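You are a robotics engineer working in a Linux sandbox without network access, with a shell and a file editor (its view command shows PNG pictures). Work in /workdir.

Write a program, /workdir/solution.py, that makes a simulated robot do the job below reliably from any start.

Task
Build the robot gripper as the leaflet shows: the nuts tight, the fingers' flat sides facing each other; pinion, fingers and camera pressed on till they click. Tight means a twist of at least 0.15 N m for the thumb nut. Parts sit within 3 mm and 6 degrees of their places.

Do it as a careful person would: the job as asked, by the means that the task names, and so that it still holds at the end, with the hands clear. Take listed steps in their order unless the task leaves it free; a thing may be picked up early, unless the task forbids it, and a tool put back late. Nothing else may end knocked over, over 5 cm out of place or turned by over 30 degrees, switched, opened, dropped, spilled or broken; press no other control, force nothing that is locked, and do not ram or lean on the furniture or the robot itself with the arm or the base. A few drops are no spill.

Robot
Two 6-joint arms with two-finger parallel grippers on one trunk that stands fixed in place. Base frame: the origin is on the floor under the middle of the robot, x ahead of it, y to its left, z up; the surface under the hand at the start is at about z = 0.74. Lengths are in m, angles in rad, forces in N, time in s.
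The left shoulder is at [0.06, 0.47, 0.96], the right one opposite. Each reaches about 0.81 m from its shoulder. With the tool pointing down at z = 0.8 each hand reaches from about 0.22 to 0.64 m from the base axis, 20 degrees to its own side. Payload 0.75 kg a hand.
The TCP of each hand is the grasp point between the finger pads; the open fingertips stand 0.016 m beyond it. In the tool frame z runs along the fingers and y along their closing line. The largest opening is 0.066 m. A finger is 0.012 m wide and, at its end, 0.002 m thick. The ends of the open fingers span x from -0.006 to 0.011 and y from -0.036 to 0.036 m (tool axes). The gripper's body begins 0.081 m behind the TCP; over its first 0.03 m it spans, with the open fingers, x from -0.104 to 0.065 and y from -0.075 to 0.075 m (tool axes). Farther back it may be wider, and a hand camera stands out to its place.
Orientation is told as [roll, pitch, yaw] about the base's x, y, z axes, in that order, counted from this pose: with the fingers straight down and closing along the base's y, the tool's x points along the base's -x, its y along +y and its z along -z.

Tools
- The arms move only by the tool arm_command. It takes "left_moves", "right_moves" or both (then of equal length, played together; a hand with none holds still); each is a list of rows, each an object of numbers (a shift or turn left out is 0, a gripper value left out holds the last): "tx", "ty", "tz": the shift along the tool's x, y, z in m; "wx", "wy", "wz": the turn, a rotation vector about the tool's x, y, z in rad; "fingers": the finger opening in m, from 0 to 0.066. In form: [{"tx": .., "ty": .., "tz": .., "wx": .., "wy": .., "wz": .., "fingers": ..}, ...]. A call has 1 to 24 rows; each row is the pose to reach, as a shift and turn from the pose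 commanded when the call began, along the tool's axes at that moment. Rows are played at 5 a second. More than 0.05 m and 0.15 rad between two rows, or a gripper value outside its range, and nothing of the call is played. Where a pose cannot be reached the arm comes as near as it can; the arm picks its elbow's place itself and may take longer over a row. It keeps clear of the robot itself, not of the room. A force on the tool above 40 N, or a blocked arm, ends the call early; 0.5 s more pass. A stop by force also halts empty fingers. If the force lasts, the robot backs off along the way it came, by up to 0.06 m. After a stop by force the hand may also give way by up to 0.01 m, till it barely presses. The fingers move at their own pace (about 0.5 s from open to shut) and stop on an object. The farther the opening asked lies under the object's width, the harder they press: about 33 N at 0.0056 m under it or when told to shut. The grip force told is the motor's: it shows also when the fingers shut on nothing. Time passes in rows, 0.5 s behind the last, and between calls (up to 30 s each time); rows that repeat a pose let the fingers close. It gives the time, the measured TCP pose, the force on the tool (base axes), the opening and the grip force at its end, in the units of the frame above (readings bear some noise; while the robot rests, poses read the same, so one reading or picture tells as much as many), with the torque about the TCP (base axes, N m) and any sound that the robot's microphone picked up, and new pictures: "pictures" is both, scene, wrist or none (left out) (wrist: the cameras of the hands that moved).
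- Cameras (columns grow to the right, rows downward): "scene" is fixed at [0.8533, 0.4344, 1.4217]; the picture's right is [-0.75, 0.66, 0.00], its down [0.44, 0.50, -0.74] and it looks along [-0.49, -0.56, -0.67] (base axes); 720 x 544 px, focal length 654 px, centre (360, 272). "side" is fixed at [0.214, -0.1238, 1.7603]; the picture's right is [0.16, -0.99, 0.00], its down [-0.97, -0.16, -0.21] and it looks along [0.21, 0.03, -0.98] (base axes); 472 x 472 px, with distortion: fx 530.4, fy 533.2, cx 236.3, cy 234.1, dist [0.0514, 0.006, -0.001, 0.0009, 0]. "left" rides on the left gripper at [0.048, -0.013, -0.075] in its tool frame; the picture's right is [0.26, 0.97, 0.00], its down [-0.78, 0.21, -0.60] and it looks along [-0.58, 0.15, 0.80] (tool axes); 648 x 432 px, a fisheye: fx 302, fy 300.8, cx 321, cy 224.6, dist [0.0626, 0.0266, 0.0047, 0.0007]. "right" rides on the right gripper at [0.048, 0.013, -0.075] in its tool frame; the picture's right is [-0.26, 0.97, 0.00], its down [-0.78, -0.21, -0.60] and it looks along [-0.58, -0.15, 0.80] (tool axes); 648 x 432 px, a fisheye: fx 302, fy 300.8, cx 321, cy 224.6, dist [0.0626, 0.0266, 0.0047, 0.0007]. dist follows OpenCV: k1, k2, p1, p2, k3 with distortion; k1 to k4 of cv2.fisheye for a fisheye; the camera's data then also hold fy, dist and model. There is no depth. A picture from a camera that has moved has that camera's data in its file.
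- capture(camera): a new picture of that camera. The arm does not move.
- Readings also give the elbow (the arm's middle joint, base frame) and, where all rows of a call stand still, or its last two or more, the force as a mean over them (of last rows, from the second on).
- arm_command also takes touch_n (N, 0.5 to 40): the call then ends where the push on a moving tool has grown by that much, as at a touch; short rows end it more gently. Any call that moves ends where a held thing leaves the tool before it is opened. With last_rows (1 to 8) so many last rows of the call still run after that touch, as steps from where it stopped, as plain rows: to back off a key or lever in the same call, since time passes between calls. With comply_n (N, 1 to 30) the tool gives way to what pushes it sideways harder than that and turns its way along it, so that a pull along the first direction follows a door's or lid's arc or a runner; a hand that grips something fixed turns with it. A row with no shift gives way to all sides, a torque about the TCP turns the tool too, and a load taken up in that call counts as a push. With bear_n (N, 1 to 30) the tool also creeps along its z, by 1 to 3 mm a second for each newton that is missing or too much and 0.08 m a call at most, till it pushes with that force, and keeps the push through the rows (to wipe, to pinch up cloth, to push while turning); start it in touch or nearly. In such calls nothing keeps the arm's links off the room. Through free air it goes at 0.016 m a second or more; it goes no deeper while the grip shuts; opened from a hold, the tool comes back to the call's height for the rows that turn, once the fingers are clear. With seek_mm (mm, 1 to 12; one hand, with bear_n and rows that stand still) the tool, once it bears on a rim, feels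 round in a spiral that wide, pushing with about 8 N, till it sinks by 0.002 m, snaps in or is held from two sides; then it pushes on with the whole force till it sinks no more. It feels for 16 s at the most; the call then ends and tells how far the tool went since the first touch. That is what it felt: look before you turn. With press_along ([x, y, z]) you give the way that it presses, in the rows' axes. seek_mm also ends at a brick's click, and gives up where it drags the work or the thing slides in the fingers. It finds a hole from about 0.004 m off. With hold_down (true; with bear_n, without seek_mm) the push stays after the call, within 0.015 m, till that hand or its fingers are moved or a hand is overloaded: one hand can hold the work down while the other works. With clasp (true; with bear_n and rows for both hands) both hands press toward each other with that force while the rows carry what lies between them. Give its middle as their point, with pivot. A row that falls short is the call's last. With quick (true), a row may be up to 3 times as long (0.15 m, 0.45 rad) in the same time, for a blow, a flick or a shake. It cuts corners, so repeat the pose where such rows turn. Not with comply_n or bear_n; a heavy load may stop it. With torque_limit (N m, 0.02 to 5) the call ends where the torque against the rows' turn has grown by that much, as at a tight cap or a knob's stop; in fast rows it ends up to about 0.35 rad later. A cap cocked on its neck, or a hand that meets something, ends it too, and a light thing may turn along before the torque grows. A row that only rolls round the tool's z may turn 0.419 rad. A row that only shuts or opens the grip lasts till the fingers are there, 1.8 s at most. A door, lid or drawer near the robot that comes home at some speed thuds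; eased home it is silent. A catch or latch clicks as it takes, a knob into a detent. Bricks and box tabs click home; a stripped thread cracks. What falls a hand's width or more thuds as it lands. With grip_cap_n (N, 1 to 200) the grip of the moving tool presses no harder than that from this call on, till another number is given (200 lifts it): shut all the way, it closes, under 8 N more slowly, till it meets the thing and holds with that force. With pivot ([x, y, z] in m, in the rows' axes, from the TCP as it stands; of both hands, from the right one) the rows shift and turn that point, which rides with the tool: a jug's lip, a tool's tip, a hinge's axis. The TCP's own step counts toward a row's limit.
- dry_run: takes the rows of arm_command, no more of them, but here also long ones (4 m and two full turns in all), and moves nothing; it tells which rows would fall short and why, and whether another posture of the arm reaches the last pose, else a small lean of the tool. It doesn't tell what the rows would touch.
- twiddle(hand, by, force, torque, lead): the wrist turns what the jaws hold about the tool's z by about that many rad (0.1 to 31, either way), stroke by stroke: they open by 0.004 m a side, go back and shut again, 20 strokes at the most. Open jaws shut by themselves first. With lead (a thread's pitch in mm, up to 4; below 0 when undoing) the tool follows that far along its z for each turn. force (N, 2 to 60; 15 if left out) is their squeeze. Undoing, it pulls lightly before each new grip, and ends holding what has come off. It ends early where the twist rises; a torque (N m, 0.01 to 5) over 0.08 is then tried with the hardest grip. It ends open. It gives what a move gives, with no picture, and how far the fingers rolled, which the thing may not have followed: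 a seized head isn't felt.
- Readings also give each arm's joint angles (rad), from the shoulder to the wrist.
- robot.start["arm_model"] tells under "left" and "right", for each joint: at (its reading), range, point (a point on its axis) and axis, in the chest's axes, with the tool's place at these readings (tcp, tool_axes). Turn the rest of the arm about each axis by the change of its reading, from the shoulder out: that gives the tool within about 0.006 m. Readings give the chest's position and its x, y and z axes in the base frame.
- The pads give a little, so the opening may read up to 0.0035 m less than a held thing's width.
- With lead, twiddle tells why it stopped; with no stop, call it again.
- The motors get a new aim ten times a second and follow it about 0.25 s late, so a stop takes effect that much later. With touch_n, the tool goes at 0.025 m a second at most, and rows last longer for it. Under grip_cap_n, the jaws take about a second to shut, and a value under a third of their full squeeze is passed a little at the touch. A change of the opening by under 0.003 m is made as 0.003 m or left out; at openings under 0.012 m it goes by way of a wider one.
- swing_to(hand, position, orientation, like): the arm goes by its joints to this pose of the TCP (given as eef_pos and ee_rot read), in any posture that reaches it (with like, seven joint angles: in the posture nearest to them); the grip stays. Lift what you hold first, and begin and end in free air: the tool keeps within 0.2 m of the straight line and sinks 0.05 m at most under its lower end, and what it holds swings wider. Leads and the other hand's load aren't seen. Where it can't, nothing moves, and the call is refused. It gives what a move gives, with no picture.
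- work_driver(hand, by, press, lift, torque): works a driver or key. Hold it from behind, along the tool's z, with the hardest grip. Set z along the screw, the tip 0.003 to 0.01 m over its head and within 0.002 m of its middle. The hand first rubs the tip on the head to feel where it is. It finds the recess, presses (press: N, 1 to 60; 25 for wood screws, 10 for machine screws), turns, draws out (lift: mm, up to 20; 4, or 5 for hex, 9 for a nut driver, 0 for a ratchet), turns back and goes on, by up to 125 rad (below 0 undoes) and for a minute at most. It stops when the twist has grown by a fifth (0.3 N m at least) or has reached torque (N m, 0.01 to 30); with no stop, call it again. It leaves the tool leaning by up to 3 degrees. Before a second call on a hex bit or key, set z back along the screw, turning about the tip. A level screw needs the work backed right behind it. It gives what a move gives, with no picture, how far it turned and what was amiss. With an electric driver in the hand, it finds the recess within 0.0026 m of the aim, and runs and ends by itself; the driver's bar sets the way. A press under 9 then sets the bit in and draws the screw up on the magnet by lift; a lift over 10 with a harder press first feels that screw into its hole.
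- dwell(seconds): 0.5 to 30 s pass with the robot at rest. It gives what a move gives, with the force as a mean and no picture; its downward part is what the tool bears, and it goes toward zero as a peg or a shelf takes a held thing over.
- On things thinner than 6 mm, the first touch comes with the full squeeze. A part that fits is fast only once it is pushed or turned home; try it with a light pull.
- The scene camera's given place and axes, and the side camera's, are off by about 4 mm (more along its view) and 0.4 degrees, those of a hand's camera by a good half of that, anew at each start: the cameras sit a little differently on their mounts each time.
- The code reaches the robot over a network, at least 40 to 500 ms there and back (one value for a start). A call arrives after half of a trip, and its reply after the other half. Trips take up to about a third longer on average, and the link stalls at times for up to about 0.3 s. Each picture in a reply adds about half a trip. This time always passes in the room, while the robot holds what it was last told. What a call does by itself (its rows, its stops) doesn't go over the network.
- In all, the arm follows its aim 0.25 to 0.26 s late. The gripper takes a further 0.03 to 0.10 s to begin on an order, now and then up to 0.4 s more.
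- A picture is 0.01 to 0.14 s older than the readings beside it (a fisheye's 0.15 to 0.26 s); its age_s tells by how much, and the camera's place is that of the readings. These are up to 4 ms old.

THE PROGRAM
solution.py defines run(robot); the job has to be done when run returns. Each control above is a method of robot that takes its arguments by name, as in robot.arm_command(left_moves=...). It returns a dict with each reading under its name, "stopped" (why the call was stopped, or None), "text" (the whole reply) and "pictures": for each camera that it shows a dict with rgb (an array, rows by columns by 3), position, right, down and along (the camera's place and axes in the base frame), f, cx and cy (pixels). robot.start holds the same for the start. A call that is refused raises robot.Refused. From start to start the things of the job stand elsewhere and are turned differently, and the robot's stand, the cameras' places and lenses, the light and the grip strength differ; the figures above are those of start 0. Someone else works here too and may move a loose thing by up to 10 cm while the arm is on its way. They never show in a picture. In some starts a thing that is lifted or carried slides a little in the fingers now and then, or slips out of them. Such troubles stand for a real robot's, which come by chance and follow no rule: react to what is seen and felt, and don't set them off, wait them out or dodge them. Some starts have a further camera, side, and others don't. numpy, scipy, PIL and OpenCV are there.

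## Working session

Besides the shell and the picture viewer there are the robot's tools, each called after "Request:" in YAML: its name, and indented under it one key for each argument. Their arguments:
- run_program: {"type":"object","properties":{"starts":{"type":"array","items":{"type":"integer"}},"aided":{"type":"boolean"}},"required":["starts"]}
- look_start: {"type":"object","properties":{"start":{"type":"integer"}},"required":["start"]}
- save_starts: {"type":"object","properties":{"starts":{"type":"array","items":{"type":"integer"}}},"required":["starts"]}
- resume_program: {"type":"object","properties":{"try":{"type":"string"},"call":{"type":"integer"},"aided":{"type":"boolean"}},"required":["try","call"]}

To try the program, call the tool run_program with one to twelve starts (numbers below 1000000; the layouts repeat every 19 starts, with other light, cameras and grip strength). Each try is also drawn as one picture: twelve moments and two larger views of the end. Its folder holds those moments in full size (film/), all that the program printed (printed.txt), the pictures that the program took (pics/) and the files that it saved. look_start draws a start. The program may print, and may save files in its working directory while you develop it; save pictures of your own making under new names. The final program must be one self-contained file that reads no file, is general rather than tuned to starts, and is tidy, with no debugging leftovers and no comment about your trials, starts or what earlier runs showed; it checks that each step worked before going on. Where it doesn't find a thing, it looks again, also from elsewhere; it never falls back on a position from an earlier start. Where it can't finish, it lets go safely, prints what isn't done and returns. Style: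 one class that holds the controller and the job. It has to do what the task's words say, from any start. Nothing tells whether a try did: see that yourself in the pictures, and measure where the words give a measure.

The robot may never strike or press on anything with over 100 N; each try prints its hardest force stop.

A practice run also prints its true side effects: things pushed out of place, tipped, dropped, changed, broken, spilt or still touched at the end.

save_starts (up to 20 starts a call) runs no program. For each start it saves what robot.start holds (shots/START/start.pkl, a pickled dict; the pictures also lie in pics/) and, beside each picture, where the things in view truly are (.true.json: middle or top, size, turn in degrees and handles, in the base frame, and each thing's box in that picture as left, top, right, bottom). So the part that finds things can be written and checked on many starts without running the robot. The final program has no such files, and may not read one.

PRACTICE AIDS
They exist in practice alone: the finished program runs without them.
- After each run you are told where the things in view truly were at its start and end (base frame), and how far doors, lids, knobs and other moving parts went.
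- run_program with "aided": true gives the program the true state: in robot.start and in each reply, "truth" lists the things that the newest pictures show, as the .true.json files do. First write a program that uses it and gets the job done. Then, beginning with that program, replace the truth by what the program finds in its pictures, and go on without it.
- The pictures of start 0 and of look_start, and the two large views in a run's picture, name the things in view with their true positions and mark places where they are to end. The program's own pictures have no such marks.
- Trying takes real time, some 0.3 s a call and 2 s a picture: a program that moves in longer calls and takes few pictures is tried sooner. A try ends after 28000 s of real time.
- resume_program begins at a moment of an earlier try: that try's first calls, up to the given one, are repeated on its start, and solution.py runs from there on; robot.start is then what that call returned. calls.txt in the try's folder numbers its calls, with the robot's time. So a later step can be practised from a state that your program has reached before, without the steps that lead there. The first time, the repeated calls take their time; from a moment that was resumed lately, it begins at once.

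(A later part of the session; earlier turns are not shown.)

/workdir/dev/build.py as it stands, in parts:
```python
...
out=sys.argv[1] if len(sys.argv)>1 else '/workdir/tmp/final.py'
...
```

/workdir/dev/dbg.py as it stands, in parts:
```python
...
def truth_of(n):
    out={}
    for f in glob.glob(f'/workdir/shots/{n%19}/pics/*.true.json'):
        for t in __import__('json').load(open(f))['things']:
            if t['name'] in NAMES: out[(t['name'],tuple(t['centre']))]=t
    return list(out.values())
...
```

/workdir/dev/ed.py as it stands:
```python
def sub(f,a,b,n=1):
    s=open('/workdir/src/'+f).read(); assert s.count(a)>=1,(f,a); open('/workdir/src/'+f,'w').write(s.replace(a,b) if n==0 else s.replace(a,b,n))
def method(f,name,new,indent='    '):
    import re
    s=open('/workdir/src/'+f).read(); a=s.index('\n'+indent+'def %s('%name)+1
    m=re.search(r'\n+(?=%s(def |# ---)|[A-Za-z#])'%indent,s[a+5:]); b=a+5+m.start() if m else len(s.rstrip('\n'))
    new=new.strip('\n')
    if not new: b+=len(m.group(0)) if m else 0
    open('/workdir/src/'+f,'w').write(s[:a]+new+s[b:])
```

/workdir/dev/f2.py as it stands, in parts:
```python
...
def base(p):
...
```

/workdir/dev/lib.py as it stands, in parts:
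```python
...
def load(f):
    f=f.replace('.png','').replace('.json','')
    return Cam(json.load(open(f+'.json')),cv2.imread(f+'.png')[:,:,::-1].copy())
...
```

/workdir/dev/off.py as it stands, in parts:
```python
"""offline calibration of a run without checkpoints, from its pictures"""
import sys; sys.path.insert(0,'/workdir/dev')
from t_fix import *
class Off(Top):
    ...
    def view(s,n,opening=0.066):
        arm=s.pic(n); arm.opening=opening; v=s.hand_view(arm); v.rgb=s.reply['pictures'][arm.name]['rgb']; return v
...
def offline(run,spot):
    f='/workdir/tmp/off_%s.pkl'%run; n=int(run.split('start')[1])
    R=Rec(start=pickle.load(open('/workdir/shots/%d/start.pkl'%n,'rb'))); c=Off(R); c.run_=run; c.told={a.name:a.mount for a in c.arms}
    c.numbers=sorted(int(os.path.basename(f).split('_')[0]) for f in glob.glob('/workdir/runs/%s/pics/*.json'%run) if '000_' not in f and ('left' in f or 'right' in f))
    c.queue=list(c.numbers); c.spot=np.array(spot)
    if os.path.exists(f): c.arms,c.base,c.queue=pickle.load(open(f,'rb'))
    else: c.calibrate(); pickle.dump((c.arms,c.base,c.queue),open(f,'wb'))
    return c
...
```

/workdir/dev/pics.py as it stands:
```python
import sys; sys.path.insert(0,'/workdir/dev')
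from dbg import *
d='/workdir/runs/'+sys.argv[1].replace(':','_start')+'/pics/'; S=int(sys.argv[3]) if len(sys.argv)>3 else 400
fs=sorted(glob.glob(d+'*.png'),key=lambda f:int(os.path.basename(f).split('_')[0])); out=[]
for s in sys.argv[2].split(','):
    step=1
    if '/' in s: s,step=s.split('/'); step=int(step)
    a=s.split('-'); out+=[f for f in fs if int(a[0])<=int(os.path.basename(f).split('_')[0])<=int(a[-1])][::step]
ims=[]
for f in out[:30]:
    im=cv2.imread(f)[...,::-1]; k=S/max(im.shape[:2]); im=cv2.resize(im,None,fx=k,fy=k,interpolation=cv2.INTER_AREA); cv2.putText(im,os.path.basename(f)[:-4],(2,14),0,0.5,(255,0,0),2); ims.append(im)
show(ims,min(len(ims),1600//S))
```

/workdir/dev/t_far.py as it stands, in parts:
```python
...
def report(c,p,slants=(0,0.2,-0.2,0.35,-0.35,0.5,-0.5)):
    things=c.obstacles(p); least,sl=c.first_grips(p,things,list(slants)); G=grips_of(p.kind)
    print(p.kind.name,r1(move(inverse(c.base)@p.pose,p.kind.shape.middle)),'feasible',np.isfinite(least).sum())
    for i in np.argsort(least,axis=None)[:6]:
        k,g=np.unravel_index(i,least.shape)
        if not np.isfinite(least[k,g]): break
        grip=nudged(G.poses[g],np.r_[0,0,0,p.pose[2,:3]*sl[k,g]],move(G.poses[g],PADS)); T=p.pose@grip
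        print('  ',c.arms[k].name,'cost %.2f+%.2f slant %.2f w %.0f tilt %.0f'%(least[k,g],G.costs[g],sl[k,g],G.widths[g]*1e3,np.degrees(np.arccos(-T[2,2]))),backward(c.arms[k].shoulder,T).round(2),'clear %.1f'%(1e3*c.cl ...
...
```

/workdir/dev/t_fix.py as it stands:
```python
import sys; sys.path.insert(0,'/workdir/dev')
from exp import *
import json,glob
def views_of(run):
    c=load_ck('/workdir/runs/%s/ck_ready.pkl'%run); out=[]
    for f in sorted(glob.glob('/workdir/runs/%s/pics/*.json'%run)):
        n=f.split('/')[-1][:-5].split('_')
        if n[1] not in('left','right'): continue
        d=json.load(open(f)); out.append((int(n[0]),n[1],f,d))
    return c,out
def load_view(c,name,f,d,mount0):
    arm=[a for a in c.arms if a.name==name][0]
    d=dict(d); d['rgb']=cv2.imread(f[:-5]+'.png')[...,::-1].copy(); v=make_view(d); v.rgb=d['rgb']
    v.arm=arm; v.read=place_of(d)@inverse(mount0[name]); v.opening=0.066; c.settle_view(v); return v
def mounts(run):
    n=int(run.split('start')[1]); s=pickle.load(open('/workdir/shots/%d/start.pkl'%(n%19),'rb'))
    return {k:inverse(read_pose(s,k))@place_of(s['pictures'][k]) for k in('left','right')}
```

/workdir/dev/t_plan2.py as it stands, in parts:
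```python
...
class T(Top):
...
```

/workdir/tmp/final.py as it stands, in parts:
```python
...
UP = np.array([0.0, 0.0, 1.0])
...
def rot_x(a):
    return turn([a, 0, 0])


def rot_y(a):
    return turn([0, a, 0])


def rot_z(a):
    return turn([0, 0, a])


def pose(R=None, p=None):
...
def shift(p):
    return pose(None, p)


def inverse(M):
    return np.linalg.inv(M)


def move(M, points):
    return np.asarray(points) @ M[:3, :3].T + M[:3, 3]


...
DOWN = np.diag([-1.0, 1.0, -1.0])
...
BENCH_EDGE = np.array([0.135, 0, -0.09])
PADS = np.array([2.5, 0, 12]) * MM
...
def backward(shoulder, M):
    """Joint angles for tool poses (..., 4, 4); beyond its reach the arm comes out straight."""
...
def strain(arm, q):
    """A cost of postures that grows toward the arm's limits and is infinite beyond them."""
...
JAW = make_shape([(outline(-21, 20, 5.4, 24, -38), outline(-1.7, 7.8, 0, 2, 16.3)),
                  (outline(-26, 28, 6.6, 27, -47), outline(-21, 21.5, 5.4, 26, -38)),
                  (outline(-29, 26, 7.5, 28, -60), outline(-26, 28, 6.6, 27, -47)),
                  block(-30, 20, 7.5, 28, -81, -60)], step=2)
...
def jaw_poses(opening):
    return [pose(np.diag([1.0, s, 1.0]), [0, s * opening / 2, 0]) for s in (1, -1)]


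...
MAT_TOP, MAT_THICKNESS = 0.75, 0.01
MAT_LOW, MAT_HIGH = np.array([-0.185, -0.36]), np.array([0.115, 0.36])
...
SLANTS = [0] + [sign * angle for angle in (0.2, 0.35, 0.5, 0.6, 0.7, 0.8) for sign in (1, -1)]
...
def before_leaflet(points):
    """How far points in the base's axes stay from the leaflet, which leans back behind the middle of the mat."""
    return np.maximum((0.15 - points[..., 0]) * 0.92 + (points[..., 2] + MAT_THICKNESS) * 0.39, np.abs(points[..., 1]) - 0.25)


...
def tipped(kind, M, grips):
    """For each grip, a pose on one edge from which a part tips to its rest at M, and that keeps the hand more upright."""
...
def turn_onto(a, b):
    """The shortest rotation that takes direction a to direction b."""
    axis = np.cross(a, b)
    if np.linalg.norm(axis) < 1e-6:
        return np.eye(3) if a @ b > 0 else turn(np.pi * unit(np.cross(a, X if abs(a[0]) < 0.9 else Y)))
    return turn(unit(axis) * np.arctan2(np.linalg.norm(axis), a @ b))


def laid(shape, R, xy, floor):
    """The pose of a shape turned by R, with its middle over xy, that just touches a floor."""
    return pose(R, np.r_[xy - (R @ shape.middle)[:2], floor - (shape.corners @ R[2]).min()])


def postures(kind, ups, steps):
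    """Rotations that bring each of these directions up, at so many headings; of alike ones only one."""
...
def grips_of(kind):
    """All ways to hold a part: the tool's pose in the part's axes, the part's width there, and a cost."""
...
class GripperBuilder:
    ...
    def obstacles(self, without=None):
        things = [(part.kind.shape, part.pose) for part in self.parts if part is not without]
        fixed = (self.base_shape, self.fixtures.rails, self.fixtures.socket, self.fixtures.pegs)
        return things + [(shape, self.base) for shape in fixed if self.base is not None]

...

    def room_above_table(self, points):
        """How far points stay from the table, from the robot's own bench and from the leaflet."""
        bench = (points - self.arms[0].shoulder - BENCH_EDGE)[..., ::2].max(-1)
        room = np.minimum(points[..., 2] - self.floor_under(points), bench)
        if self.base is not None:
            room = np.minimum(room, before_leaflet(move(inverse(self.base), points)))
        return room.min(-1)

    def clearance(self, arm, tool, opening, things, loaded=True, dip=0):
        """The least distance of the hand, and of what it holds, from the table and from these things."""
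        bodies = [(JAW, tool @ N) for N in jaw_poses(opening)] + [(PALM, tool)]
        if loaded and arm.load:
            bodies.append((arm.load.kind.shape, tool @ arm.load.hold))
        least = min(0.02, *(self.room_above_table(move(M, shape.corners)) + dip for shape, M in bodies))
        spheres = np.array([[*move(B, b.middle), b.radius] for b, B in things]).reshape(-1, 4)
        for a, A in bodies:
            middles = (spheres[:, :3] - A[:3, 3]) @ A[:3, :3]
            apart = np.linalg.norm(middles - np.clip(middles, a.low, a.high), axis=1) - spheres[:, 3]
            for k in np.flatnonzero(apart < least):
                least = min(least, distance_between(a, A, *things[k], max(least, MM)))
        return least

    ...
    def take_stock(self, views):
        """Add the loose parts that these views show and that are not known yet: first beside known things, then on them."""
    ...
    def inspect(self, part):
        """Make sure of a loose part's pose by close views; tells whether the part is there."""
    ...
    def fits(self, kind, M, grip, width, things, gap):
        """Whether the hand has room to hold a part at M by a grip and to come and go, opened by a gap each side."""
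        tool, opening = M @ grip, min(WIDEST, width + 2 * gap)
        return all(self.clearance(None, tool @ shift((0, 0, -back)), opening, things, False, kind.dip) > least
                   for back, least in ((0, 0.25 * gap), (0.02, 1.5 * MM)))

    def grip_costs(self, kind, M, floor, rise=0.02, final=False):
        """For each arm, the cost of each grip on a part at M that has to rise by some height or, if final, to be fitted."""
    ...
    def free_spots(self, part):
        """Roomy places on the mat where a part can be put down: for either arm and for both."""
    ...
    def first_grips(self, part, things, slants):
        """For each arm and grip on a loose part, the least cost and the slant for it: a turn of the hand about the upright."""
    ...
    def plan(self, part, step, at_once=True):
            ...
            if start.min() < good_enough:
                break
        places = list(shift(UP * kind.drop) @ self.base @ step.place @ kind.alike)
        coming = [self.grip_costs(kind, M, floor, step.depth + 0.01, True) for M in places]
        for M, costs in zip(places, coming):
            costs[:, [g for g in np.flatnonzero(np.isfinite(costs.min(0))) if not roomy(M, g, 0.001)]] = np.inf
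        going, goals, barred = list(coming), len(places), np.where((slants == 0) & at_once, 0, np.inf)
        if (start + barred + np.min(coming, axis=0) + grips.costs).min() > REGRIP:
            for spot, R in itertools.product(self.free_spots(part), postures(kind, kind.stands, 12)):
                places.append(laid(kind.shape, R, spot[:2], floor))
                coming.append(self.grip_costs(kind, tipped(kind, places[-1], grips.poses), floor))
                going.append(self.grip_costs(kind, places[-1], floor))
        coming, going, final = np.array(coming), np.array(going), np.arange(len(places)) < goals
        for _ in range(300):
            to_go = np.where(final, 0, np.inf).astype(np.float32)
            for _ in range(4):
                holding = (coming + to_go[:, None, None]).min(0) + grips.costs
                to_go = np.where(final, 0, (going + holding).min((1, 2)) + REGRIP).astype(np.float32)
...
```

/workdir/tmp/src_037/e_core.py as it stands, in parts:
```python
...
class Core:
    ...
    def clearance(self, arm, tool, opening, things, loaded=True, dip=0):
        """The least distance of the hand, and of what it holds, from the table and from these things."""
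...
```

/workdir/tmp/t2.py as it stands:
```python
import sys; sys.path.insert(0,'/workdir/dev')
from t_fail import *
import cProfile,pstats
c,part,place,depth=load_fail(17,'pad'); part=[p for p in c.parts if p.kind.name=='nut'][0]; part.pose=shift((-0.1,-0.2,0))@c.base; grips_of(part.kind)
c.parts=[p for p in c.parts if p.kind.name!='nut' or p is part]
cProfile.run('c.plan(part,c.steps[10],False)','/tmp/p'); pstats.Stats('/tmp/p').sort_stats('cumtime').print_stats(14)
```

```bash
cd /workdir; cat > /tmp/t4.py <<'EOF'
import sys; sys.path.insert(0,'/workdir/dev')
from off import *
from t_far import report
c=offline('038_start48',(0.514,0.05,0.75))
c.parts=[Rec(kind=c.kit[k],pose=M,step=None,shunned=[],failures=0,handy=False) for k,M in pickle.load(open('/workdir/tmp/parts48.pkl','rb'))]
p=min([p for p in c.parts if p.kind.name=='nut'],key=lambda p:abs(p.pose[1,3]-0.012)+abs(p.pose[0,3]-0.618))
print(p.pose.round(3)); report(c,p,SLANTS[:1])
kind=p.kind; G=grips_of(kind); things=c.obstacles(p)
start,sl=c.first_grips(p,things,SLANTS[:1])
floor=c.base[2,3]
print('stands',kind.stands,[len(postures(kind,[u],12)) for u in kind.stands])
for k,g in zip(*np.nonzero(np.isfinite(start))):
    print('grip',k,g,r1(move(G.poses[g],PADS)),G.poses[g][:3,2].round(2),G.widths[g])
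    for spot in c.free_spots(p):
        for R in postures(kind,kind.stands,12):
            M=laid(kind.shape,R,spot[:2],floor); T=tipped(kind,M,G.poses)
            co=c.grip_costs(kind,T,floor)[k,g]
            if np.isfinite(co): print('  ',r1(spot),R[2].round(1),co,c.fits(kind,T[g],G.poses[g],G.widths[g],things,0.004))
EOF
python /tmp/t4.py
```

```text
[[ 1.   -0.    0.    0.62]
 [ 0.    1.   -0.    0.01]
 [-0.    0.    1.    0.75]
 [ 0.    0.    0.    1.  ]]
nut [105.2 -38.6   8. ] feasible 2
   left cost 0.78+0.40 slant 0.00 w 22 tilt 45 [-0.73 -0.2   0.55  0.33  0.47 -0.45] clear 4.9 tip z 7.2
   left cost 0.79+0.00 slant 0.00 w 22 tilt 45 [-0.73 -0.19  0.55  0.33  0.46 -0.45] clear 3.2 tip z 3.2
stands [array([ 0., -0.,  1.]), array([ 0.61, -0.79, -0.  ]), array([ 0.,  0., -1.])] [1, 12, 1]
grip 1 508 [ 0.  0. 10.] [ 0.61 -0.35 -0.71] 0.021500000000000002
grip 1 1660 [ 0.  0. 14.] [ 0.61 -0.35 -0.71] 0.021500000000000002
```

```bash
cd /workdir; cat >> /tmp/t4.py <<'EOF'
print('all headings')
for k,g in zip(*np.nonzero(np.isfinite(start))):
    for spot in c.free_spots(p):
        for a in np.arange(12)*np.pi/6:
            M=laid(kind.shape,rot_z(a),spot[:2],floor); T=tipped(kind,M,G.poses)
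            co=c.grip_costs(kind,T,floor)[k,g]
            tool=T[g]@G.poses[g]
            if np.isfinite(co) or a==0: print('  ',g,r1(move(inverse(c.base),spot)),round(a,2),co,backward(c.arms[k].shoulder,tool).round(2),c.fits(kind,T[g],G.poses[g],G.widths[g],things,0.004))
EOF
python /tmp/t4.py
```

```text
[[ 1.   -0.    0.    0.62]
 [ 0.    1.   -0.    0.01]
 [-0.    0.    1.    0.75]
 [ 0.    0.    0.    1.  ]]
nut [105.2 -38.6   8. ] feasible 2
   left cost 0.78+0.40 slant 0.00 w 22 tilt 45 [-0.73 -0.2   0.55  0.33  0.47 -0.45] clear 4.9 tip z 7.2
   left cost 0.79+0.00 slant 0.00 w 22 tilt 45 [-0.73 -0.19  0.55  0.33  0.46 -0.45] clear 3.2 tip z 3.2
stands [array([ 0., -0.,  1.]), array([ 0.61, -0.79, -0.  ]), array([ 0.,  0., -1.])] [1, 12, 1]
grip 1 508 [ 0.  0. 10.] [ 0.61 -0.35 -0.71] 0.021500000000000002
grip 1 1660 [ 0.  0. 14.] [ 0.61 -0.35 -0.71] 0.021500000000000002
all headings
   508 [ -35. -300.    0.] 0.0 inf [-1.11  0.01  0.    0.3   1.15 -0.65] True
   508 [-105.  190.    0.] 0.0 inf [-0.61 -0.96  2.02  1.24  0.04 -1.32] True
   508 [-105.  190.    0.] 0.52 0.51997185 [-0.75 -0.92  1.94  1.1   0.37 -1.76] True
   508 [-105.  190.    0.] 1.05 0.2 [-0.82 -0.84  1.75  0.81  0.7  -1.98] True
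   508 [-105.  190.    0.] 1.57 0.2 [-0.81 -0.73  1.52  0.57  1.01 -2.23] True
   508 [-105.  190.    0.] 2.09 0.20058534 [-0.76 -0.62  1.3   0.37  1.27 -2.51] True
   508 [-105.  190.    0.] 2.62 0.32014728 [-0.67 -0.54  1.13  0.18  1.45 -2.83] True
   508 [-105.  190.    0.] 3.67 0.2548374 [-0.48 -0.55  1.16 -0.23  1.42  2.75] True
   508 [-105.  190.    0.] 4.19 0.2 [-0.4  -0.64  1.35 -0.42  1.21  2.44] True
   508 [-105.  190.    0.] 4.71 0.2 [-0.35 -0.76  1.58 -0.63  0.94  2.17] True
   508 [-105.  190.    0.] 5.24 0.2 [-0.37 -0.86  1.81 -0.87  0.62  1.93] True
   508 [-105.  190.    0.] 5.76 0.78926337 [-0.46 -0.94  1.97 -1.18  0.29  1.7 ] True
   508 [  45. -170.    0.] 0.0 inf [-0.92  0.02  0.    0.21  1.1  -0.45] True
   508 [-45. 170.   0.] 0.0 inf [-0.56 -0.85  1.77  0.12  0.15 -0.15] True
   508 [-45. 170.   0.] 0.52 0.4114145 [-0.68 -0.81  1.69  0.84  0.42 -1.42] True
   508 [-45. 170.   0.] 1.05 0.2 [-0.75 -0.71  1.5   0.72  0.77 -1.8 ] True
   508 [-45. 170.   0.] 1.57 0.2 [-0.75 -0.59  1.23  0.55  1.12 -2.09] True
   508 [-45. 170.   0.] 2.09 0.2 [-0.71 -0.44  0.94  0.38  1.43 -2.4 ] True
   508 [-45. 170.   0.] 2.62 0.27562958 [-0.63 -0.32  0.68  0.19  1.67 -2.76] False
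   508 [-45. 170.   0.] 3.67 0.23916107 [-0.46 -0.33  0.7  -0.22  1.65  2.71] True
   508 [-45. 170.   0.] 4.19 0.2 [-0.39 -0.46  0.97 -0.4   1.4   2.36] True
   508 [-45. 170.   0.] 4.71 0.2 [-0.35 -0.6   1.26 -0.57  1.08  2.06] True
   508 [-45. 170.   0.] 5.24 0.2 [-0.36 -0.73  1.52 -0.74  0.73  1.76] True
   508 [-45. 170.   0.] 5.76 0.50784993 [-0.43 -0.82  1.71 -0.84  0.38  1.36] True
   1660 [ -35. -300.    0.] 0.0 inf [-1.11  0.01  0.    0.29  1.15 -0.65] True
   1660 [-105.  190.    0.] 0.0 inf [-0.61 -0.97  2.02  0.96  0.05 -1.04] True
   1660 [-105.  190.    0.] 0.52 0.50640017 [-0.75 -0.93  1.93  1.07  0.38 -1.72] True
   1660 [-105.  190.    0.] 1.05 0.2 [-0.81 -0.85  1.75  0.8   0.71 -1.97] True
   1660 [-105.  190.    0.] 1.57 0.2 [-0.81 -0.74  1.53  0.57  1.02 -2.22] True
   1660 [-105.  190.    0.] 2.09 0.2004317 [-0.76 -0.63  1.3   0.37  1.28 -2.51] True
   1660 [-105.  190.    0.] 2.62 0.31919459 [-0.67 -0.55  1.14  0.18  1.45 -2.83] True
   1660 [-105.  190.    0.] 3.67 0.25399417 [-0.48 -0.56  1.17 -0.23  1.42  2.75] True
   1660 [-105.  190.    0.] 4.19 0.2 [-0.4  -0.65  1.35 -0.42  1.22  2.43] True
   1660 [-105.  190.    0.] 4.71 0.2 [-0.36 -0.76  1.58 -0.62  0.95  2.16] True
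   1660 [-105.  190.    0.] 5.24 0.2 [-0.37 -0.87  1.8  -0.86  0.63  1.91] True
   1660 [-105.  190.    0.] 5.76 0.7726794 [-0.46 -0.95  1.97 -1.14  0.3   1.66] True
   1660 [  45. -170.    0.] 0.0 inf [-0.92  0.01  0.    0.21  1.1  -0.45] True
   1660 [-45. 170.   0.] 0.0 inf [-0.56 -0.85  1.77  0.11  0.16 -0.14] True
   1660 [-45. 170.   0.] 0.52 0.39607415 [-0.68 -0.82  1.69  0.83  0.42 -1.4 ] True
   1660 [-45. 170.   0.] 1.05 0.2 [-0.75 -0.72  1.5   0.71  0.78 -1.79] True
   1660 [-45. 170.   0.] 1.57 0.2 [-0.75 -0.59  1.23  0.55  1.12 -2.09] True
   1660 [-45. 170.   0.] 2.09 0.2 [-0.71 -0.45  0.94  0.38  1.43 -2.4 ] True
   1660 [-45. 170.   0.] 2.62 0.27322692 [-0.63 -0.33  0.69  0.19  1.67 -2.75] True
   1660 [-45. 170.   0.] 3.67 0.23870829 [-0.46 -0.34  0.71 -0.22  1.65  2.71] True
   1660 [-45. 170.   0.] 4.19 0.2 [-0.39 -0.47  0.97 -0.4   1.4   2.36] True
   1660 [-45. 170.   0.] 4.71 0.2 [-0.35 -0.61  1.26 -0.56  1.08  2.05] True
   1660 [-45. 170.   0.] 5.24 0.2 [-0.36 -0.74  1.52 -0.73  0.74  1.75] True
   1660 [-45. 170.   0.] 5.76 0.4886955 [-0.44 -0.82  1.7  -0.82  0.39  1.33] True
```

```bash
cd /workdir; cat /tmp/t2.py; ls runs/038_start55/pics | head -90 | grep png | tr '\n' ' '; sed -n 60,130p runs/038_start55/calls.txt | cut -c1-220
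```

```text
import sys; sys.path.insert(0,'/workdir/dev')
from off import *
c=offline('038_start41',(0.464,-0.05,0.75)); print(pr(c.base)); build_to(c,13)
st=c.steps[13]; kind=c.kit['pad']; v=c.view(709,0.0165); arm=v.arm
best=None
for z in (-0.004,0,0.004):
  for a in (0,0.13,-0.13):
    hold=nudged(pose(np.array([[0,1,0],[1,0,0],[0,0,-1.]]),PADS+(0,0,0.011+z)),np.r_[0,0,0,0,a,0],PADS)
    f=fit([(kind.shape,np.eye(4))],hold,[(v,arm.mount)],(0.002,0.0003,0.001,0.01,0.03,0.01),(4,3,2,1.5,1,1)); print(z,a,'%.2f'%f.support,r1(move(f.pose,kind.shape.middle)-PADS))
hold=pose(np.array([[0,1,0],[1,0,0],[0,0,-1.]]),PADS+(0,0,0.011))
arm.load=Rec(kind=kind,hold=hold,grip=inverse(hold),support=0.6,job=None,width=0.018)
goal=min(st.place@kind.alike,key=lambda M:angle_of(inverse(c.base@M)@c.view(710,0.0165).tool@hold))
job=Rec(step=st,kind=kind,base=c.base,place=goal,goal=goal); arm.load.job=job
for n in [n for n in c.numbers if 710<=n<=765]:
    c.pic(n); arm.opening=0.0165
    try: off=c.observe(arm,job)
    except Exception as e: print(n,e); continue
    print(n,r1(off[:3]),r1(off[3:],57.3),'enc %.1f'%(arm.tool[2,3]*1e3),'hold',r1(move(arm.load.hold,kind.shape.middle)-PADS),'%.2f'%arm.load.support,'base',pr(inverse(c.base)@job.base).round(1),r1(c.slid_by(-1)))
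000_left.png 000_right.png 000_scene.png 000_side.png 006_scene.png 007_left.png 008_left.png 010_left.png 011_left.png 013_left.png 014_left.png 016_left.png 020_right.png 021_right.png 023_right.png 024_right.png 026_right.png 027_right.png 029_right.png 031_right.png 033_right.png 034_right.png 036_right.png 039_left.png 041_left.png 042_left.png 044_left.png 045_left.png 046_left.png 048_left.png 050_left.png 056_left.png 058_left.png 063_left.png 066_right.png 069_left.png 070_left.png 073_right.png 081_right.png 084_right.png 085_right.png 093_right.png 096_right.png 097_right.png 102_right.png 60 209.1 s arm_command
61 211.0 s arm_command
62 212.4 s arm_command
63 213.7 s arm_command
64 214.5 s swing_to
65 215.5 s arm_command
66 217.3 s arm_command
67 221.6 s arm_command
68 227.4 s arm_command
69 228.3 s arm_command
70 233.9 s arm_command
71 235.6 s arm_command
72 236.4 s swing_to
73 237.2 s arm_command
74 238.8 s arm_command
75 242.7 s arm_command
76 246.5 s arm_command
77 248.4 s arm_command
78 249.9 s arm_command
79 251.7 s arm_command
80 257.6 s arm_command
81 259.6 s arm_command
82 262.2 s arm_command
83 265.1 s arm_command
84 268.1 s arm_command
85 269.6 s arm_command
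86 271.0 s arm_command
87 272.4 s arm_command
88 273.5 s arm_command
89 274.6 s arm_command
90 276.0 s arm_command
91 277.4 s arm_command
92 281.5 s arm_command
93 283.7 s arm_command
94 288.9 s arm_command
95 290.8 s arm_command
96 292.4 s arm_command
97 294.0 s arm_command
98 295.6 s arm_command
99 297.4 s arm_command
100 303.1 s arm_command
101 305.7 s arm_command
102 308.2 s arm_command
103 311.2 s arm_command
104 312.7 s arm_command
105 314.1 s arm_command
106 315.6 s arm_command
107 317.0 s arm_command
108 318.4 s arm_command
109 319.4 s arm_command
110 320.6 s arm_command
111 322.0 s arm_command
112 323.4 s arm_command
113 325.9 s arm_command
114 333.4 s arm_command
115 338.9 s arm_command
116 339.7 s arm_command
117 341.6 s arm_command
118 342.6 s arm_command
119 344.4 s arm_command
120 350.0 s arm_command
121 352.6 s arm_command
122 355.6 s arm_command
123 357.1 s arm_command
124 358.6 s arm_command
125 360.0 s arm_command
126 361.0 s arm_command
127 362.1 s arm_command
128 363.5 s arm_command
129 364.9 s arm_command
130 368.1 s arm_command
```

```bash
cd /workdir; cat > /tmp/t5.py <<'EOF'
import sys; sys.path.insert(0,'/workdir/dev')
from off import *
from t_far import report
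T=truth_of(55); print([ (k,v) for k,v in (T.items() if isinstance(T,dict) else [])][:0])
print(open('/workdir/runs/038_start55/printed.txt').read()[-600:])
EOF
python /tmp/t5.py; grep -n "def truth_of" -A12 dev/*.py | head -30; ls tmp/off_*; python dev/pics.py 038:55 56-73 420
```

```text
[]
Not done: pad, camera (no grip takes the pad to its place).

dev/dbg.py:28:def truth_of(n):
dev/dbg.py-29-    out={}
dev/dbg.py-30-    for f in glob.glob(f'/workdir/shots/{n%19}/pics/*.true.json'):
dev/dbg.py-31-        for t in __import__('json').load(open(f))['things']:
dev/dbg.py-32-            if t['name'] in NAMES: out[(t['name'],tuple(t['centre']))]=t
dev/dbg.py-33-    return list(out.values())
dev/dbg.py-34-def compare(parts,truth):
dev/dbg.py-35-    for t in truth:
dev/dbg.py-36-        c=[p for p in parts if p.kind.name==NAMES[t['name']]]
dev/dbg.py-37-        d=[(move(p.pose,p.kind.shape.middle)-t['centre'])*1e3 for p in c]
dev/dbg.py-38-        if not c or min(np.linalg.norm(x) for x in d)>15: print('   MISSING',t['name'],t['centre'],t['tilt']); continue
dev/dbg.py-39-        i=np.argmin([np.linalg.norm(x) for x in d]); p=c[i]; tilt=np.degrees(np.arccos(p.pose[2,2]))
dev/dbg.py-40-        bad=abs(tilt-t['tilt'])>8 and not(p.kind.name=='keeper' and tilt>170)
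tmp/off_038_start41.pkl
tmp/off_038_start48.pkl
```

View /workdir/tmp/a.png

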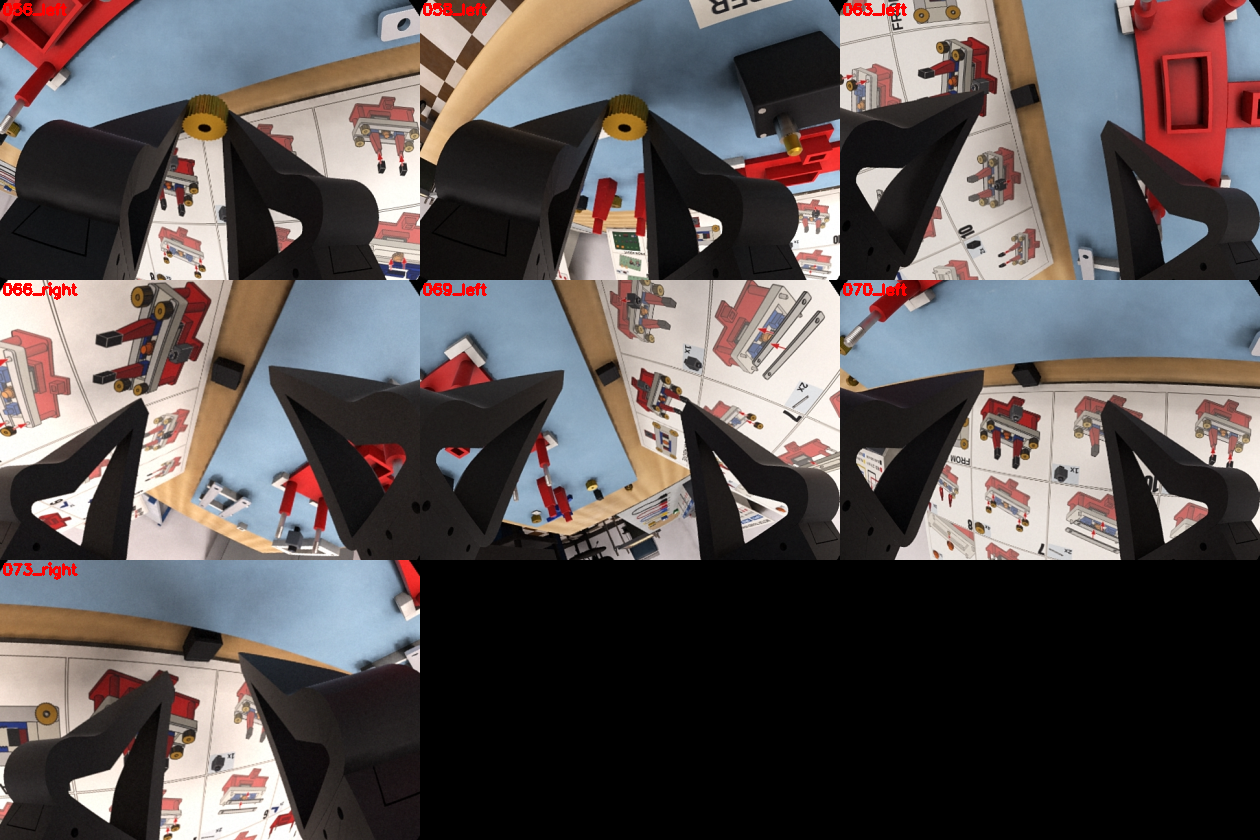

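```bash
cd /workdir; cat > /tmp/t5.py <<'EOF'
import sys; sys.path.insert(0,'/workdir/dev')
from off import *
from t_far import report
T=truth_of(55); 
b=json.load(open(glob.glob('/workdir/shots/55/pics/*scene.true.json')[0]))['things']
print([(t['name'],t.get('centre'),t.get('size'),t.get('tilt'),t.get('turn')) for t in b if 'pad' in t['name'] or 'base' in t['name'] or 'mat' in t['name'] or 'leaf' in t['name']])
base=[t for t in b if 'base' in t['name']][0]['centre']
c=offline('038_start55',(base[0]+0.016,base[1],0.75)); print(pr(c.base),c.queue[:14])
views=[c.view(n) for n in c.queue if n<=46]; c.take_stock(views); print(len(c.parts))
p=max([p for p in c.parts if p.kind.name=='pad'],key=lambda p:p.pose[0,3])
Q=[63,66,69,70,73]
c.close_view=lambda part,views: c.view(Q.pop(0))
print(c.inspect(p),(inverse(c.base)@p.pose).round(3),p.score,Q)
report(c,p,SLANTS[:1]); report(c,p,SLANTS)
pickle.dump([(q.kind.name,q.pose) for q in c.parts],open('/workdir/tmp/parts55.pkl','wb'))
EOF
python /tmp/t5.py
```

```text
[('fingertip pad', [0.483, -0.3, 0.761], [0.012, 0.018, 0.022], 0, None), ('fingertip pad', [0.596, -0.023, 0.746], [0.012, 0.018, 0.022], 90, None)]Traceback (most recent call last):
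  File "/tmp/t5.py", line 7, in <module>
    base=[t for t in b if 'base' in t['name']][0]['centre']
         ~~~~~~~~~~~~~~~~~~~~~~~~~~~~~~~~~~~~~^^^
IndexError: list index out of range
```

```bash
cd /workdir; sed -i "s/^base=.*/base=(0.447,0.0)/" /tmp/t5.py; python /tmp/t5.py
```

```text
[('fingertip pad', [0.483, -0.3, 0.761], [0.012, 0.018, 0.022], 0, None), ('fingertip pad', [0.596, -0.023, 0.746], [0.012, 0.018, 0.022], 90, None)]
[461.25  -1.38 750.04   0.     0.    -0.13] [31, 33, 34, 36, 39, 41, 42, 44, 45, 46, 48, 50, 56, 58]
16
True [[-0.11  0.    0.99  0.12]
 [ 0.99  0.    0.11 -0.03]
 [-0.    1.   -0.   -0.  ]
 [ 0.    0.    0.    1.  ]] 0.9743677500829526 [69, 70, 73]
pad [134.9 -23.3  -4.2] feasible 0
pad [134.9 -23.3  -4.2] feasible 0
```

```bash
cd /workdir; cat dev/ed.py; cat > /tmp/e1.py <<'EOF'
import sys; sys.path.insert(0,'/workdir/dev')
from ed import *
method('e_core','room_above_table','''    def room_above_table(self, shape, M):
        """How far a shape stays from the table and the mat, from the robot's own bench and from the leaflet."""
        points = move(M, shape.corners)
        bench = (points - self.arms[0].shoulder - BENCH_EDGE)[:, ::2].max(1).min()
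        if self.base is None:
            return min(bench, points[:, 2].min() - MAT_TOP)
        M = inverse(self.base) @ M
        points = move(M, shape.corners)
        if points[:, 2].min() < 0.02 and ((points[:, :2] < MAT_LOW) | (points[:, :2] > MAT_HIGH)).any():
            points = np.vstack([points, move(M, shape.points)])
        beside = np.maximum(MAT_LOW - points[:, :2], points[:, :2] - MAT_HIGH).max(1)
        ground = np.clip(beside, points[:, 2], points[:, 2] + MAT_THICKNESS)
        return min(bench, ground.min(), before_leaflet(points).min())
''')
sub('e_core',"self.room_above_table(move(M, shape.corners))","self.room_above_table(shape, M)")
sub('g_plan','''            for spot, R in itertools.product(self.free_spots(part), postures(kind, kind.stands, 12)):
                places.append(laid(kind.shape, R, spot[:2], floor))''','''            for spot, up, heading in itertools.product(self.free_spots(part), kind.stands, np.arange(12) * np.pi / 6):
                places.append(laid(kind.shape, rot_z(heading) @ turn_onto(up, UP), spot[:2], floor))''')
EOF
grep -n "room_above_table\|floor_under" src/*.py dev/*.py | head -20
```

```text
def sub(f,a,b,n=1):
    s=open('/workdir/src/'+f).read(); assert s.count(a)>=1,(f,a); open('/workdir/src/'+f,'w').write(s.replace(a,b) if n==0 else s.replace(a,b,n))
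def method(f,name,new,indent='    '):
    import re
    s=open('/workdir/src/'+f).read(); a=s.index('\n'+indent+'def %s('%name)+1
    m=re.search(r'\n+(?=%s(def |# ---)|[A-Za-z#])'%indent,s[a+5:]); b=a+5+m.start() if m else len(s.rstrip('\n'))
    new=new.strip('\n')
    if not new: b+=len(m.group(0)) if m else 0
    open('/workdir/src/'+f,'w').write(s[:a]+new+s[b:])
src/e_core.py:191:    def floor_under(self, points):
src/e_core.py:199:    def room_above_table(self, points):
src/e_core.py:202:        room = np.minimum(points[..., 2] - self.floor_under(points), bench)
src/e_core.py:212:        least = min(0.02, *(self.room_above_table(move(M, shape.corners)) + dip for shape, M in bodies))
src/f_find.py:37:        floor, eye = self.floor_under(points), points.mean(0) + 5 * UP
dev/t_gut.py:15:            tab=min(c.room_above_table(move(T@N,JAW.corners)) for N in jaw_poses(op)); 
```

```bash
cd /workdir; sed -i "s/'e_core'/'e_core.py'/; s/'g_plan'/'g_plan.py'/" /tmp/e1.py; python /tmp/e1.py; cat > /tmp/t6.py <<'EOF'
import sys; sys.path.insert(0,'/workdir/dev')
from off import *
from t_far import report
c=offline('038_start55',(0.463,0,0.75))
c.parts=[Rec(kind=c.kit[k],pose=M,step=None,shunned=[],failures=0,handy=False) for k,M in pickle.load(open('/workdir/tmp/parts55.pkl','rb'))]
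p=max([p for p in c.parts if p.kind.name=='pad'],key=lambda p:p.pose[0,3])
print([(q.kind.name,r1(move(inverse(c.base)@q.pose,q.kind.shape.middle)).round()) for q in c.parts if np.linalg.norm((q.pose-p.pose)[:3,3])<0.2],[a.shoulder for a in c.arms],[a.zero.round(3) for a in c.arms])
c.parts=[q for q in c.parts if q is p or np.linalg.norm((q.pose-p.pose)[:3,3])>0.2]
report(c,p,SLANTS)
things=c.obstacles(p); mid=move(p.pose,p.kind.shape.middle); out=[]
for arm in c.arms:
  for head,tilt,flip,roll,dx,dz in itertools.product(np.arange(-0.2,1.3,0.1),np.radians((30,34,38,42,46,50,55)),(0,np.pi),(0,0.15,-0.15,0.3,-0.3),(0,0.005),(0.003,0.005)):
    R=rot_z(-arm.side*head)@rot_y(-tilt)@rot_x(roll)@DOWN@rot_z(flip)
    T=pose(R,mid+(dx,0,dz)-R@PADS)
    q=backward(arm.shoulder,T); s=max(strain(arm,q),strain(arm,backward(arm.shoulder,shift(UP*0.02)@T)))
    if not np.isfinite(s): continue
    w=np.ptp(move(inverse(T)@p.pose,p.kind.shape.corners)[:,1])+0.006
    cl=min(c.clearance(None,T@shift((0,0,-b)),w,things,False) for b in (0,0.02))
    tab=min(c.room_above_table(JAW,T@N) for N in jaw_poses(w))
    tips=[move(T@N,JAW.corners)[:,2].min()-0.74 for N in jaw_poses(w)]
    out.append((cl,arm.name,round(head,1),round(np.degrees(tilt)),flip>0,roll,dx,dz,round(float(s),2),r1(w),r1(tab),r1(tips),q.round(2)))
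out.sort(key=lambda o:-o[0])
for o in out[:25]: print(r1(o[0]),*o[1:])
print()
for o in [o for o in out if o[5]==0][:15]: print(r1(o[0]),*o[1:])
EOF
python /tmp/t6.py
```

```text
[('nut', array([88., 46.,  9.])), ('pad', array([135., -23.,  -4.]))] [array([ 0.06, -0.47,  0.96]), array([0.06, 0.47, 0.96])] [array([-0.02,  0.  , -0.  ,  0.02,  0.04, -0.  ]), array([ 0.01, -0.  , -0.  , -0.03,  0.01,  0.07])]
pad [134.9 -23.3  -4.2] feasible 0
2.3 right 0.3 30 False 0.15 0 0.005 0.87 30.0 2.3 [6.5 2.3] [ 0.71 -0.18  0.45 -0.09  0.76  0.42]
2.2 right 0.4 30 False 0.15 0 0.005 0.77 31.5 2.2 [6.5 2.2] [ 0.69 -0.18  0.46  0.    0.75  0.25]
2.1 right 0.5 30 False 0.15 0 0.005 0.9 32.8 2.1 [6.6 2.1] [ 0.67 -0.18  0.45  0.09  0.76  0.09]
1.4 right 0.6 34 False 0.15 0 0.005 0.09 33.8 1.4 [6.4 2. ] [ 0.66 -0.23  0.58  0.2   0.63 -0.12]
1.2 right 0.6 42 True 0.15 0 0.005 0.57 33.8 1.2 [2.8 6.8] [ 0.66 -0.31  0.82  0.34  0.34  2.86]
1.0 right 0.6 42 False 0.15 0 0.005 0.38 33.8 1.0 [6. 2.] [ 0.66 -0.3   0.79  0.32  0.36 -0.26]
1.0 right 0.6 38 False 0.15 0 0.005 0.08 33.8 1.0 [6.2 2. ] [ 0.66 -0.27  0.7   0.25  0.49 -0.17]
0.6 right 0.0 30 False 0.3 0.005 0.005 0.24 26.9 0.6 [8.1 0.7] [ 0.71 -0.2   0.52 -0.14  0.67  0.72]
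0.6 right 0.7 38 False 0.15 0 0.005 0.03 34.5 0.6 [6.3 2. ] [ 0.64 -0.26  0.67  0.38  0.54 -0.38]
0.5 right 0.7 34 False 0.15 0 0.005 0.16 34.5 0.5 [6.5 2. ] [ 0.64 -0.21  0.54  0.3   0.68 -0.29]
0.5 right 0.5 38 True 0.3 0 0.005 0.19 34.6 0.5 [0.5 9. ] [ 0.63 -0.28  0.75  0.51  0.46  2.78]
0.4 right 0.1 30 False 0.3 0 0.005 0.09 28.8 0.4 [8.3 0.4] [ 0.7  -0.23  0.58 -0.04  0.63  0.54]
0.4 right 0.1 30 False 0.3 0.005 0.005 0.18 28.8 0.4 [8.3 0.4] [ 0.69 -0.21  0.53 -0.04  0.65  0.53]
0.4 right 0.3 34 False 0.15 0.005 0.005 0.14 30.1 1.4 [6.2 2.2] [ 0.71 -0.21  0.55 -0.14  0.64  0.46]
0.3 right 0.5 34 True 0.3 0 0.005 0.18 34.5 0.3 [0.4 9.3] [ 0.62 -0.25  0.65  0.42  0.59  2.89]
0.3 right 0.7 42 True 0.15 0 0.005 0.27 34.5 0.3 [2.7 6.8] [ 0.63 -0.29  0.8   0.53  0.39  2.6 ]
0.3 right 0.3 30 False 0.15 0 0.003 0.88 30.0 0.3 [4.5 0.3] [ 0.71 -0.17  0.45 -0.09  0.76  0.42]
0.3 right 0.6 38 True 0 0 0.005 0.27 31.7 0.3 [4.9 4.9] [ 0.71 -0.28  0.72 -0.16  0.47 -2.91]
0.2 right 0.7 38 True 0.15 0 0.005 0.11 34.5 0.2 [2.6 6.9] [ 0.64 -0.27  0.7   0.39  0.51  2.74]
0.2 right 0.7 42 False 0.15 0 0.005 0.22 34.5 0.2 [6.1 2. ] [ 0.63 -0.29  0.77  0.5   0.41 -0.51]
0.2 right 0.2 30 False 0.3 0 0.005 0.09 30.5 0.2 [8.5 0.2] [ 0.68 -0.23  0.58  0.07  0.63  0.35]
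0.2 right 0.2 30 False 0.3 0.005 0.005 0.2 30.5 0.2 [8.5 0.2] [ 0.67 -0.21  0.53  0.07  0.65  0.35]
0.2 right 0.4 30 False 0.15 0 0.003 0.78 31.5 0.2 [4.5 0.2] [ 0.69 -0.18  0.46  0.    0.75  0.25]
0.2 right 0.5 46 False 0.3 0 0.005 0.67 34.7 0.2 [7.7 0.2] [ 0.63 -0.31  0.88  0.86  0.27 -0.75]
0.1 right 0.7 34 True 0.15 0 0.005 0.19 34.5 0.1 [2.6 7.1] [ 0.64 -0.23  0.59  0.31  0.65  2.84]

0.3 right 0.6 38 True 0 0 0.005 0.27 31.7 0.3 [4.9 4.9] [ 0.71 -0.28  0.72 -0.16  0.47 -2.91]
0.0 right 0.7 34 False 0 0 0.005 0.1 32.7 0.0 [4.3 4.3] [ 0.69 -0.23  0.57  0.01  0.63 -0.01]
-0.1 right 0.8 34 False 0 0 0.005 0.12 33.4 -0.1 [4.3 4.3] [ 0.67 -0.22  0.56  0.12  0.64 -0.2 ]
-0.1 right 0.7 42 False 0 0 0.005 0.4 32.7 -0.1 [4.1 4.1] [ 0.69 -0.3   0.79  0.02  0.35 -0.02]
-0.2 right 0.7 38 False 0 0 0.005 0.08 32.7 -0.2 [4.2 4.2] [ 0.69 -0.27  0.69  0.01  0.49 -0.02]
-0.2 right 0.6 42 True 0 0 0.005 0.52 31.7 -0.1 [4.8 4.8] [ 0.72 -0.31  0.81 -0.23  0.34 -2.83]
-0.6 right 0.8 38 False 0 0 0.005 0.06 33.4 -0.6 [4.2 4.2] [ 0.67 -0.27  0.69  0.17  0.5  -0.25]
-0.7 right 0.8 38 True 0 0 0.005 0.24 33.4 -0.7 [4.9 4.9] [ 0.67 -0.28  0.72  0.18  0.48  2.88]
-0.7 right 0.6 38 True 0 0 0.003 0.27 31.7 -0.7 [2.9 2.9] [ 0.71 -0.28  0.72 -0.16  0.47 -2.91]
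-0.7 right 0.9 38 True 0 0 0.005 0.07 33.8 -0.7 [4.9 4.9] [ 0.64 -0.27  0.7   0.32  0.52  2.66]
-0.7 right 0.7 34 False 0 0 0.003 0.1 32.7 -0.7 [2.3 2.3] [ 0.69 -0.22  0.57  0.01  0.63 -0.01]
-0.8 right 0.9 34 True 0 0 0.005 0.15 33.8 -0.8 [4.9 4.9] [ 0.65 -0.23  0.58  0.23  0.65  2.75]
-0.8 right 0.6 42 True 0 0.005 0.005 0.49 31.7 -0.8 [4.8 4.8] [ 0.71 -0.29  0.78 -0.21  0.36 -2.86]
-1.0 right 0.9 38 False 0 0 0.005 0.03 33.8 -1.0 [4.2 4.2] [ 0.65 -0.26  0.66  0.31  0.54 -0.47]
-1.1 right 0.8 42 False 0 0 0.005 0.34 33.4 -1.1 [4.1 4.1] [ 0.67 -0.3   0.78  0.25  0.37 -0.33]
```

```bash
cd /workdir; grep -h TROUBLE runs/03[4-7]_*/log.txt | sed 's/.*TROUBLE//' | cut -c1-70 | sort | uniq -c | sort -rn | head -30; cat dev/st_nut.py | head -30; grep -h "HOME" -B0 runs/03[5-7]_*/log.txt | wc -l; python - <<'EOF'
import glob,re,numpy as np
D=[]
for f in sorted(glob.glob('/workdir/runs/03[5-7]_*/log.txt')):
    for l in open(f):
        m=re.search(r'assembly sup ([\d.]+) n (\d+) \[(.*?)\]',l)
        if m: D.append([float(m[1]),int(m[2]),*map(float,m[3].split())])
D=np.array(D); print(len(D)); g=D[(D[:,0]>0.5)&(D[:,1]>150)]; print(len(g))
print(np.percentile(np.hypot(g[:,2],g[:,3]),[50,90,99,99.9,100]),np.percentile(np.abs(g[:,7]),[50,90,99,99.9,100]))
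EOF
```

```text
      9  no grip takes the nut to its place
      8  there is no view of the pad
      7  the nut is not where it was seen
      6  no rack was found
      6  no nut was found
      5  the left arm was stopped: a row fell short
      5  no grip takes the pad to its place
      3  the track does not go on
      3  the rack is not where it was seen
      2  the track is not where it was seen
      2  the pad does not go on
      2  the nut does not take on its stud
      2  the keeper does not go on
      2  the fingers did not close on the rack as they should
      2  the camera does not go on
      2  no grip takes the rack to its place
      1  the track slipped out of the fingers
      1  the right arm was stopped: stopped in row 4 (right hand): the force o
      1  the right arm was stopped: stopped in row 3 (right hand): the force o
      1  the right arm was stopped: a row fell short
      1  the pinion does not go on
      1  the pad is not where it was seen
      1  the nut slipped out of the fingers
      1  the nut sits badly in the fingers
      1  the nut is not on its place
      1  the nut has not come down
      1  the left arm was stopped: stopped in row 6 (left hand): the force on 
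      1  the left arm was stopped: stopped in row 4 (left hand): the force on 
      1  the left arm was stopped: stopped in row 1 (left hand): the force on 
      1  the keeper is not where it was seen
import re,sys,glob
for f in sorted(glob.glob('/workdir/runs/%s_start*/log.txt'%sys.argv[1])):
    out=[];cur=None
    for l in open(f):
        if 'STARTED' in l: cur=dict(n=0,creeps=[],c=0,st=l.split('STARTED')[1].strip(),lag=[])
        elif cur is None: continue
        elif ' creep ' in l: cur['c']+=1; cur['tw']=l.split('twist')[1].split()[0]
        elif ' turned ' in l: cur['lag'].append([int(x) for x in re.search(r'twist \S+ \[(.*?)\]',l).group(1).split()])
        elif 'STROKE' in l:
            w=l.split(); i=w.index('STROKE'); cur['n']+=1
            if cur['c']: cur['creeps'].append('%s:%d'%(w[i+8],cur['c'])); cur['c']=0
            if w[i+9]=='True':
                import numpy as np
                print(f.split('/')[3][4:],w[i+1],'tilt',w[i+3],'len',w[i+6],'n',cur['n'],'turns',w[i+8],'tw',cur['tw'],cur['creeps'],np.median(cur['lag'],0).astype(int),cur['st'])
369
2580
2283
[0.98488578 2.02484567 2.72490425 3.20819124 6.28012739] [0.1  0.38 0.6  0.8  0.8 ]
```

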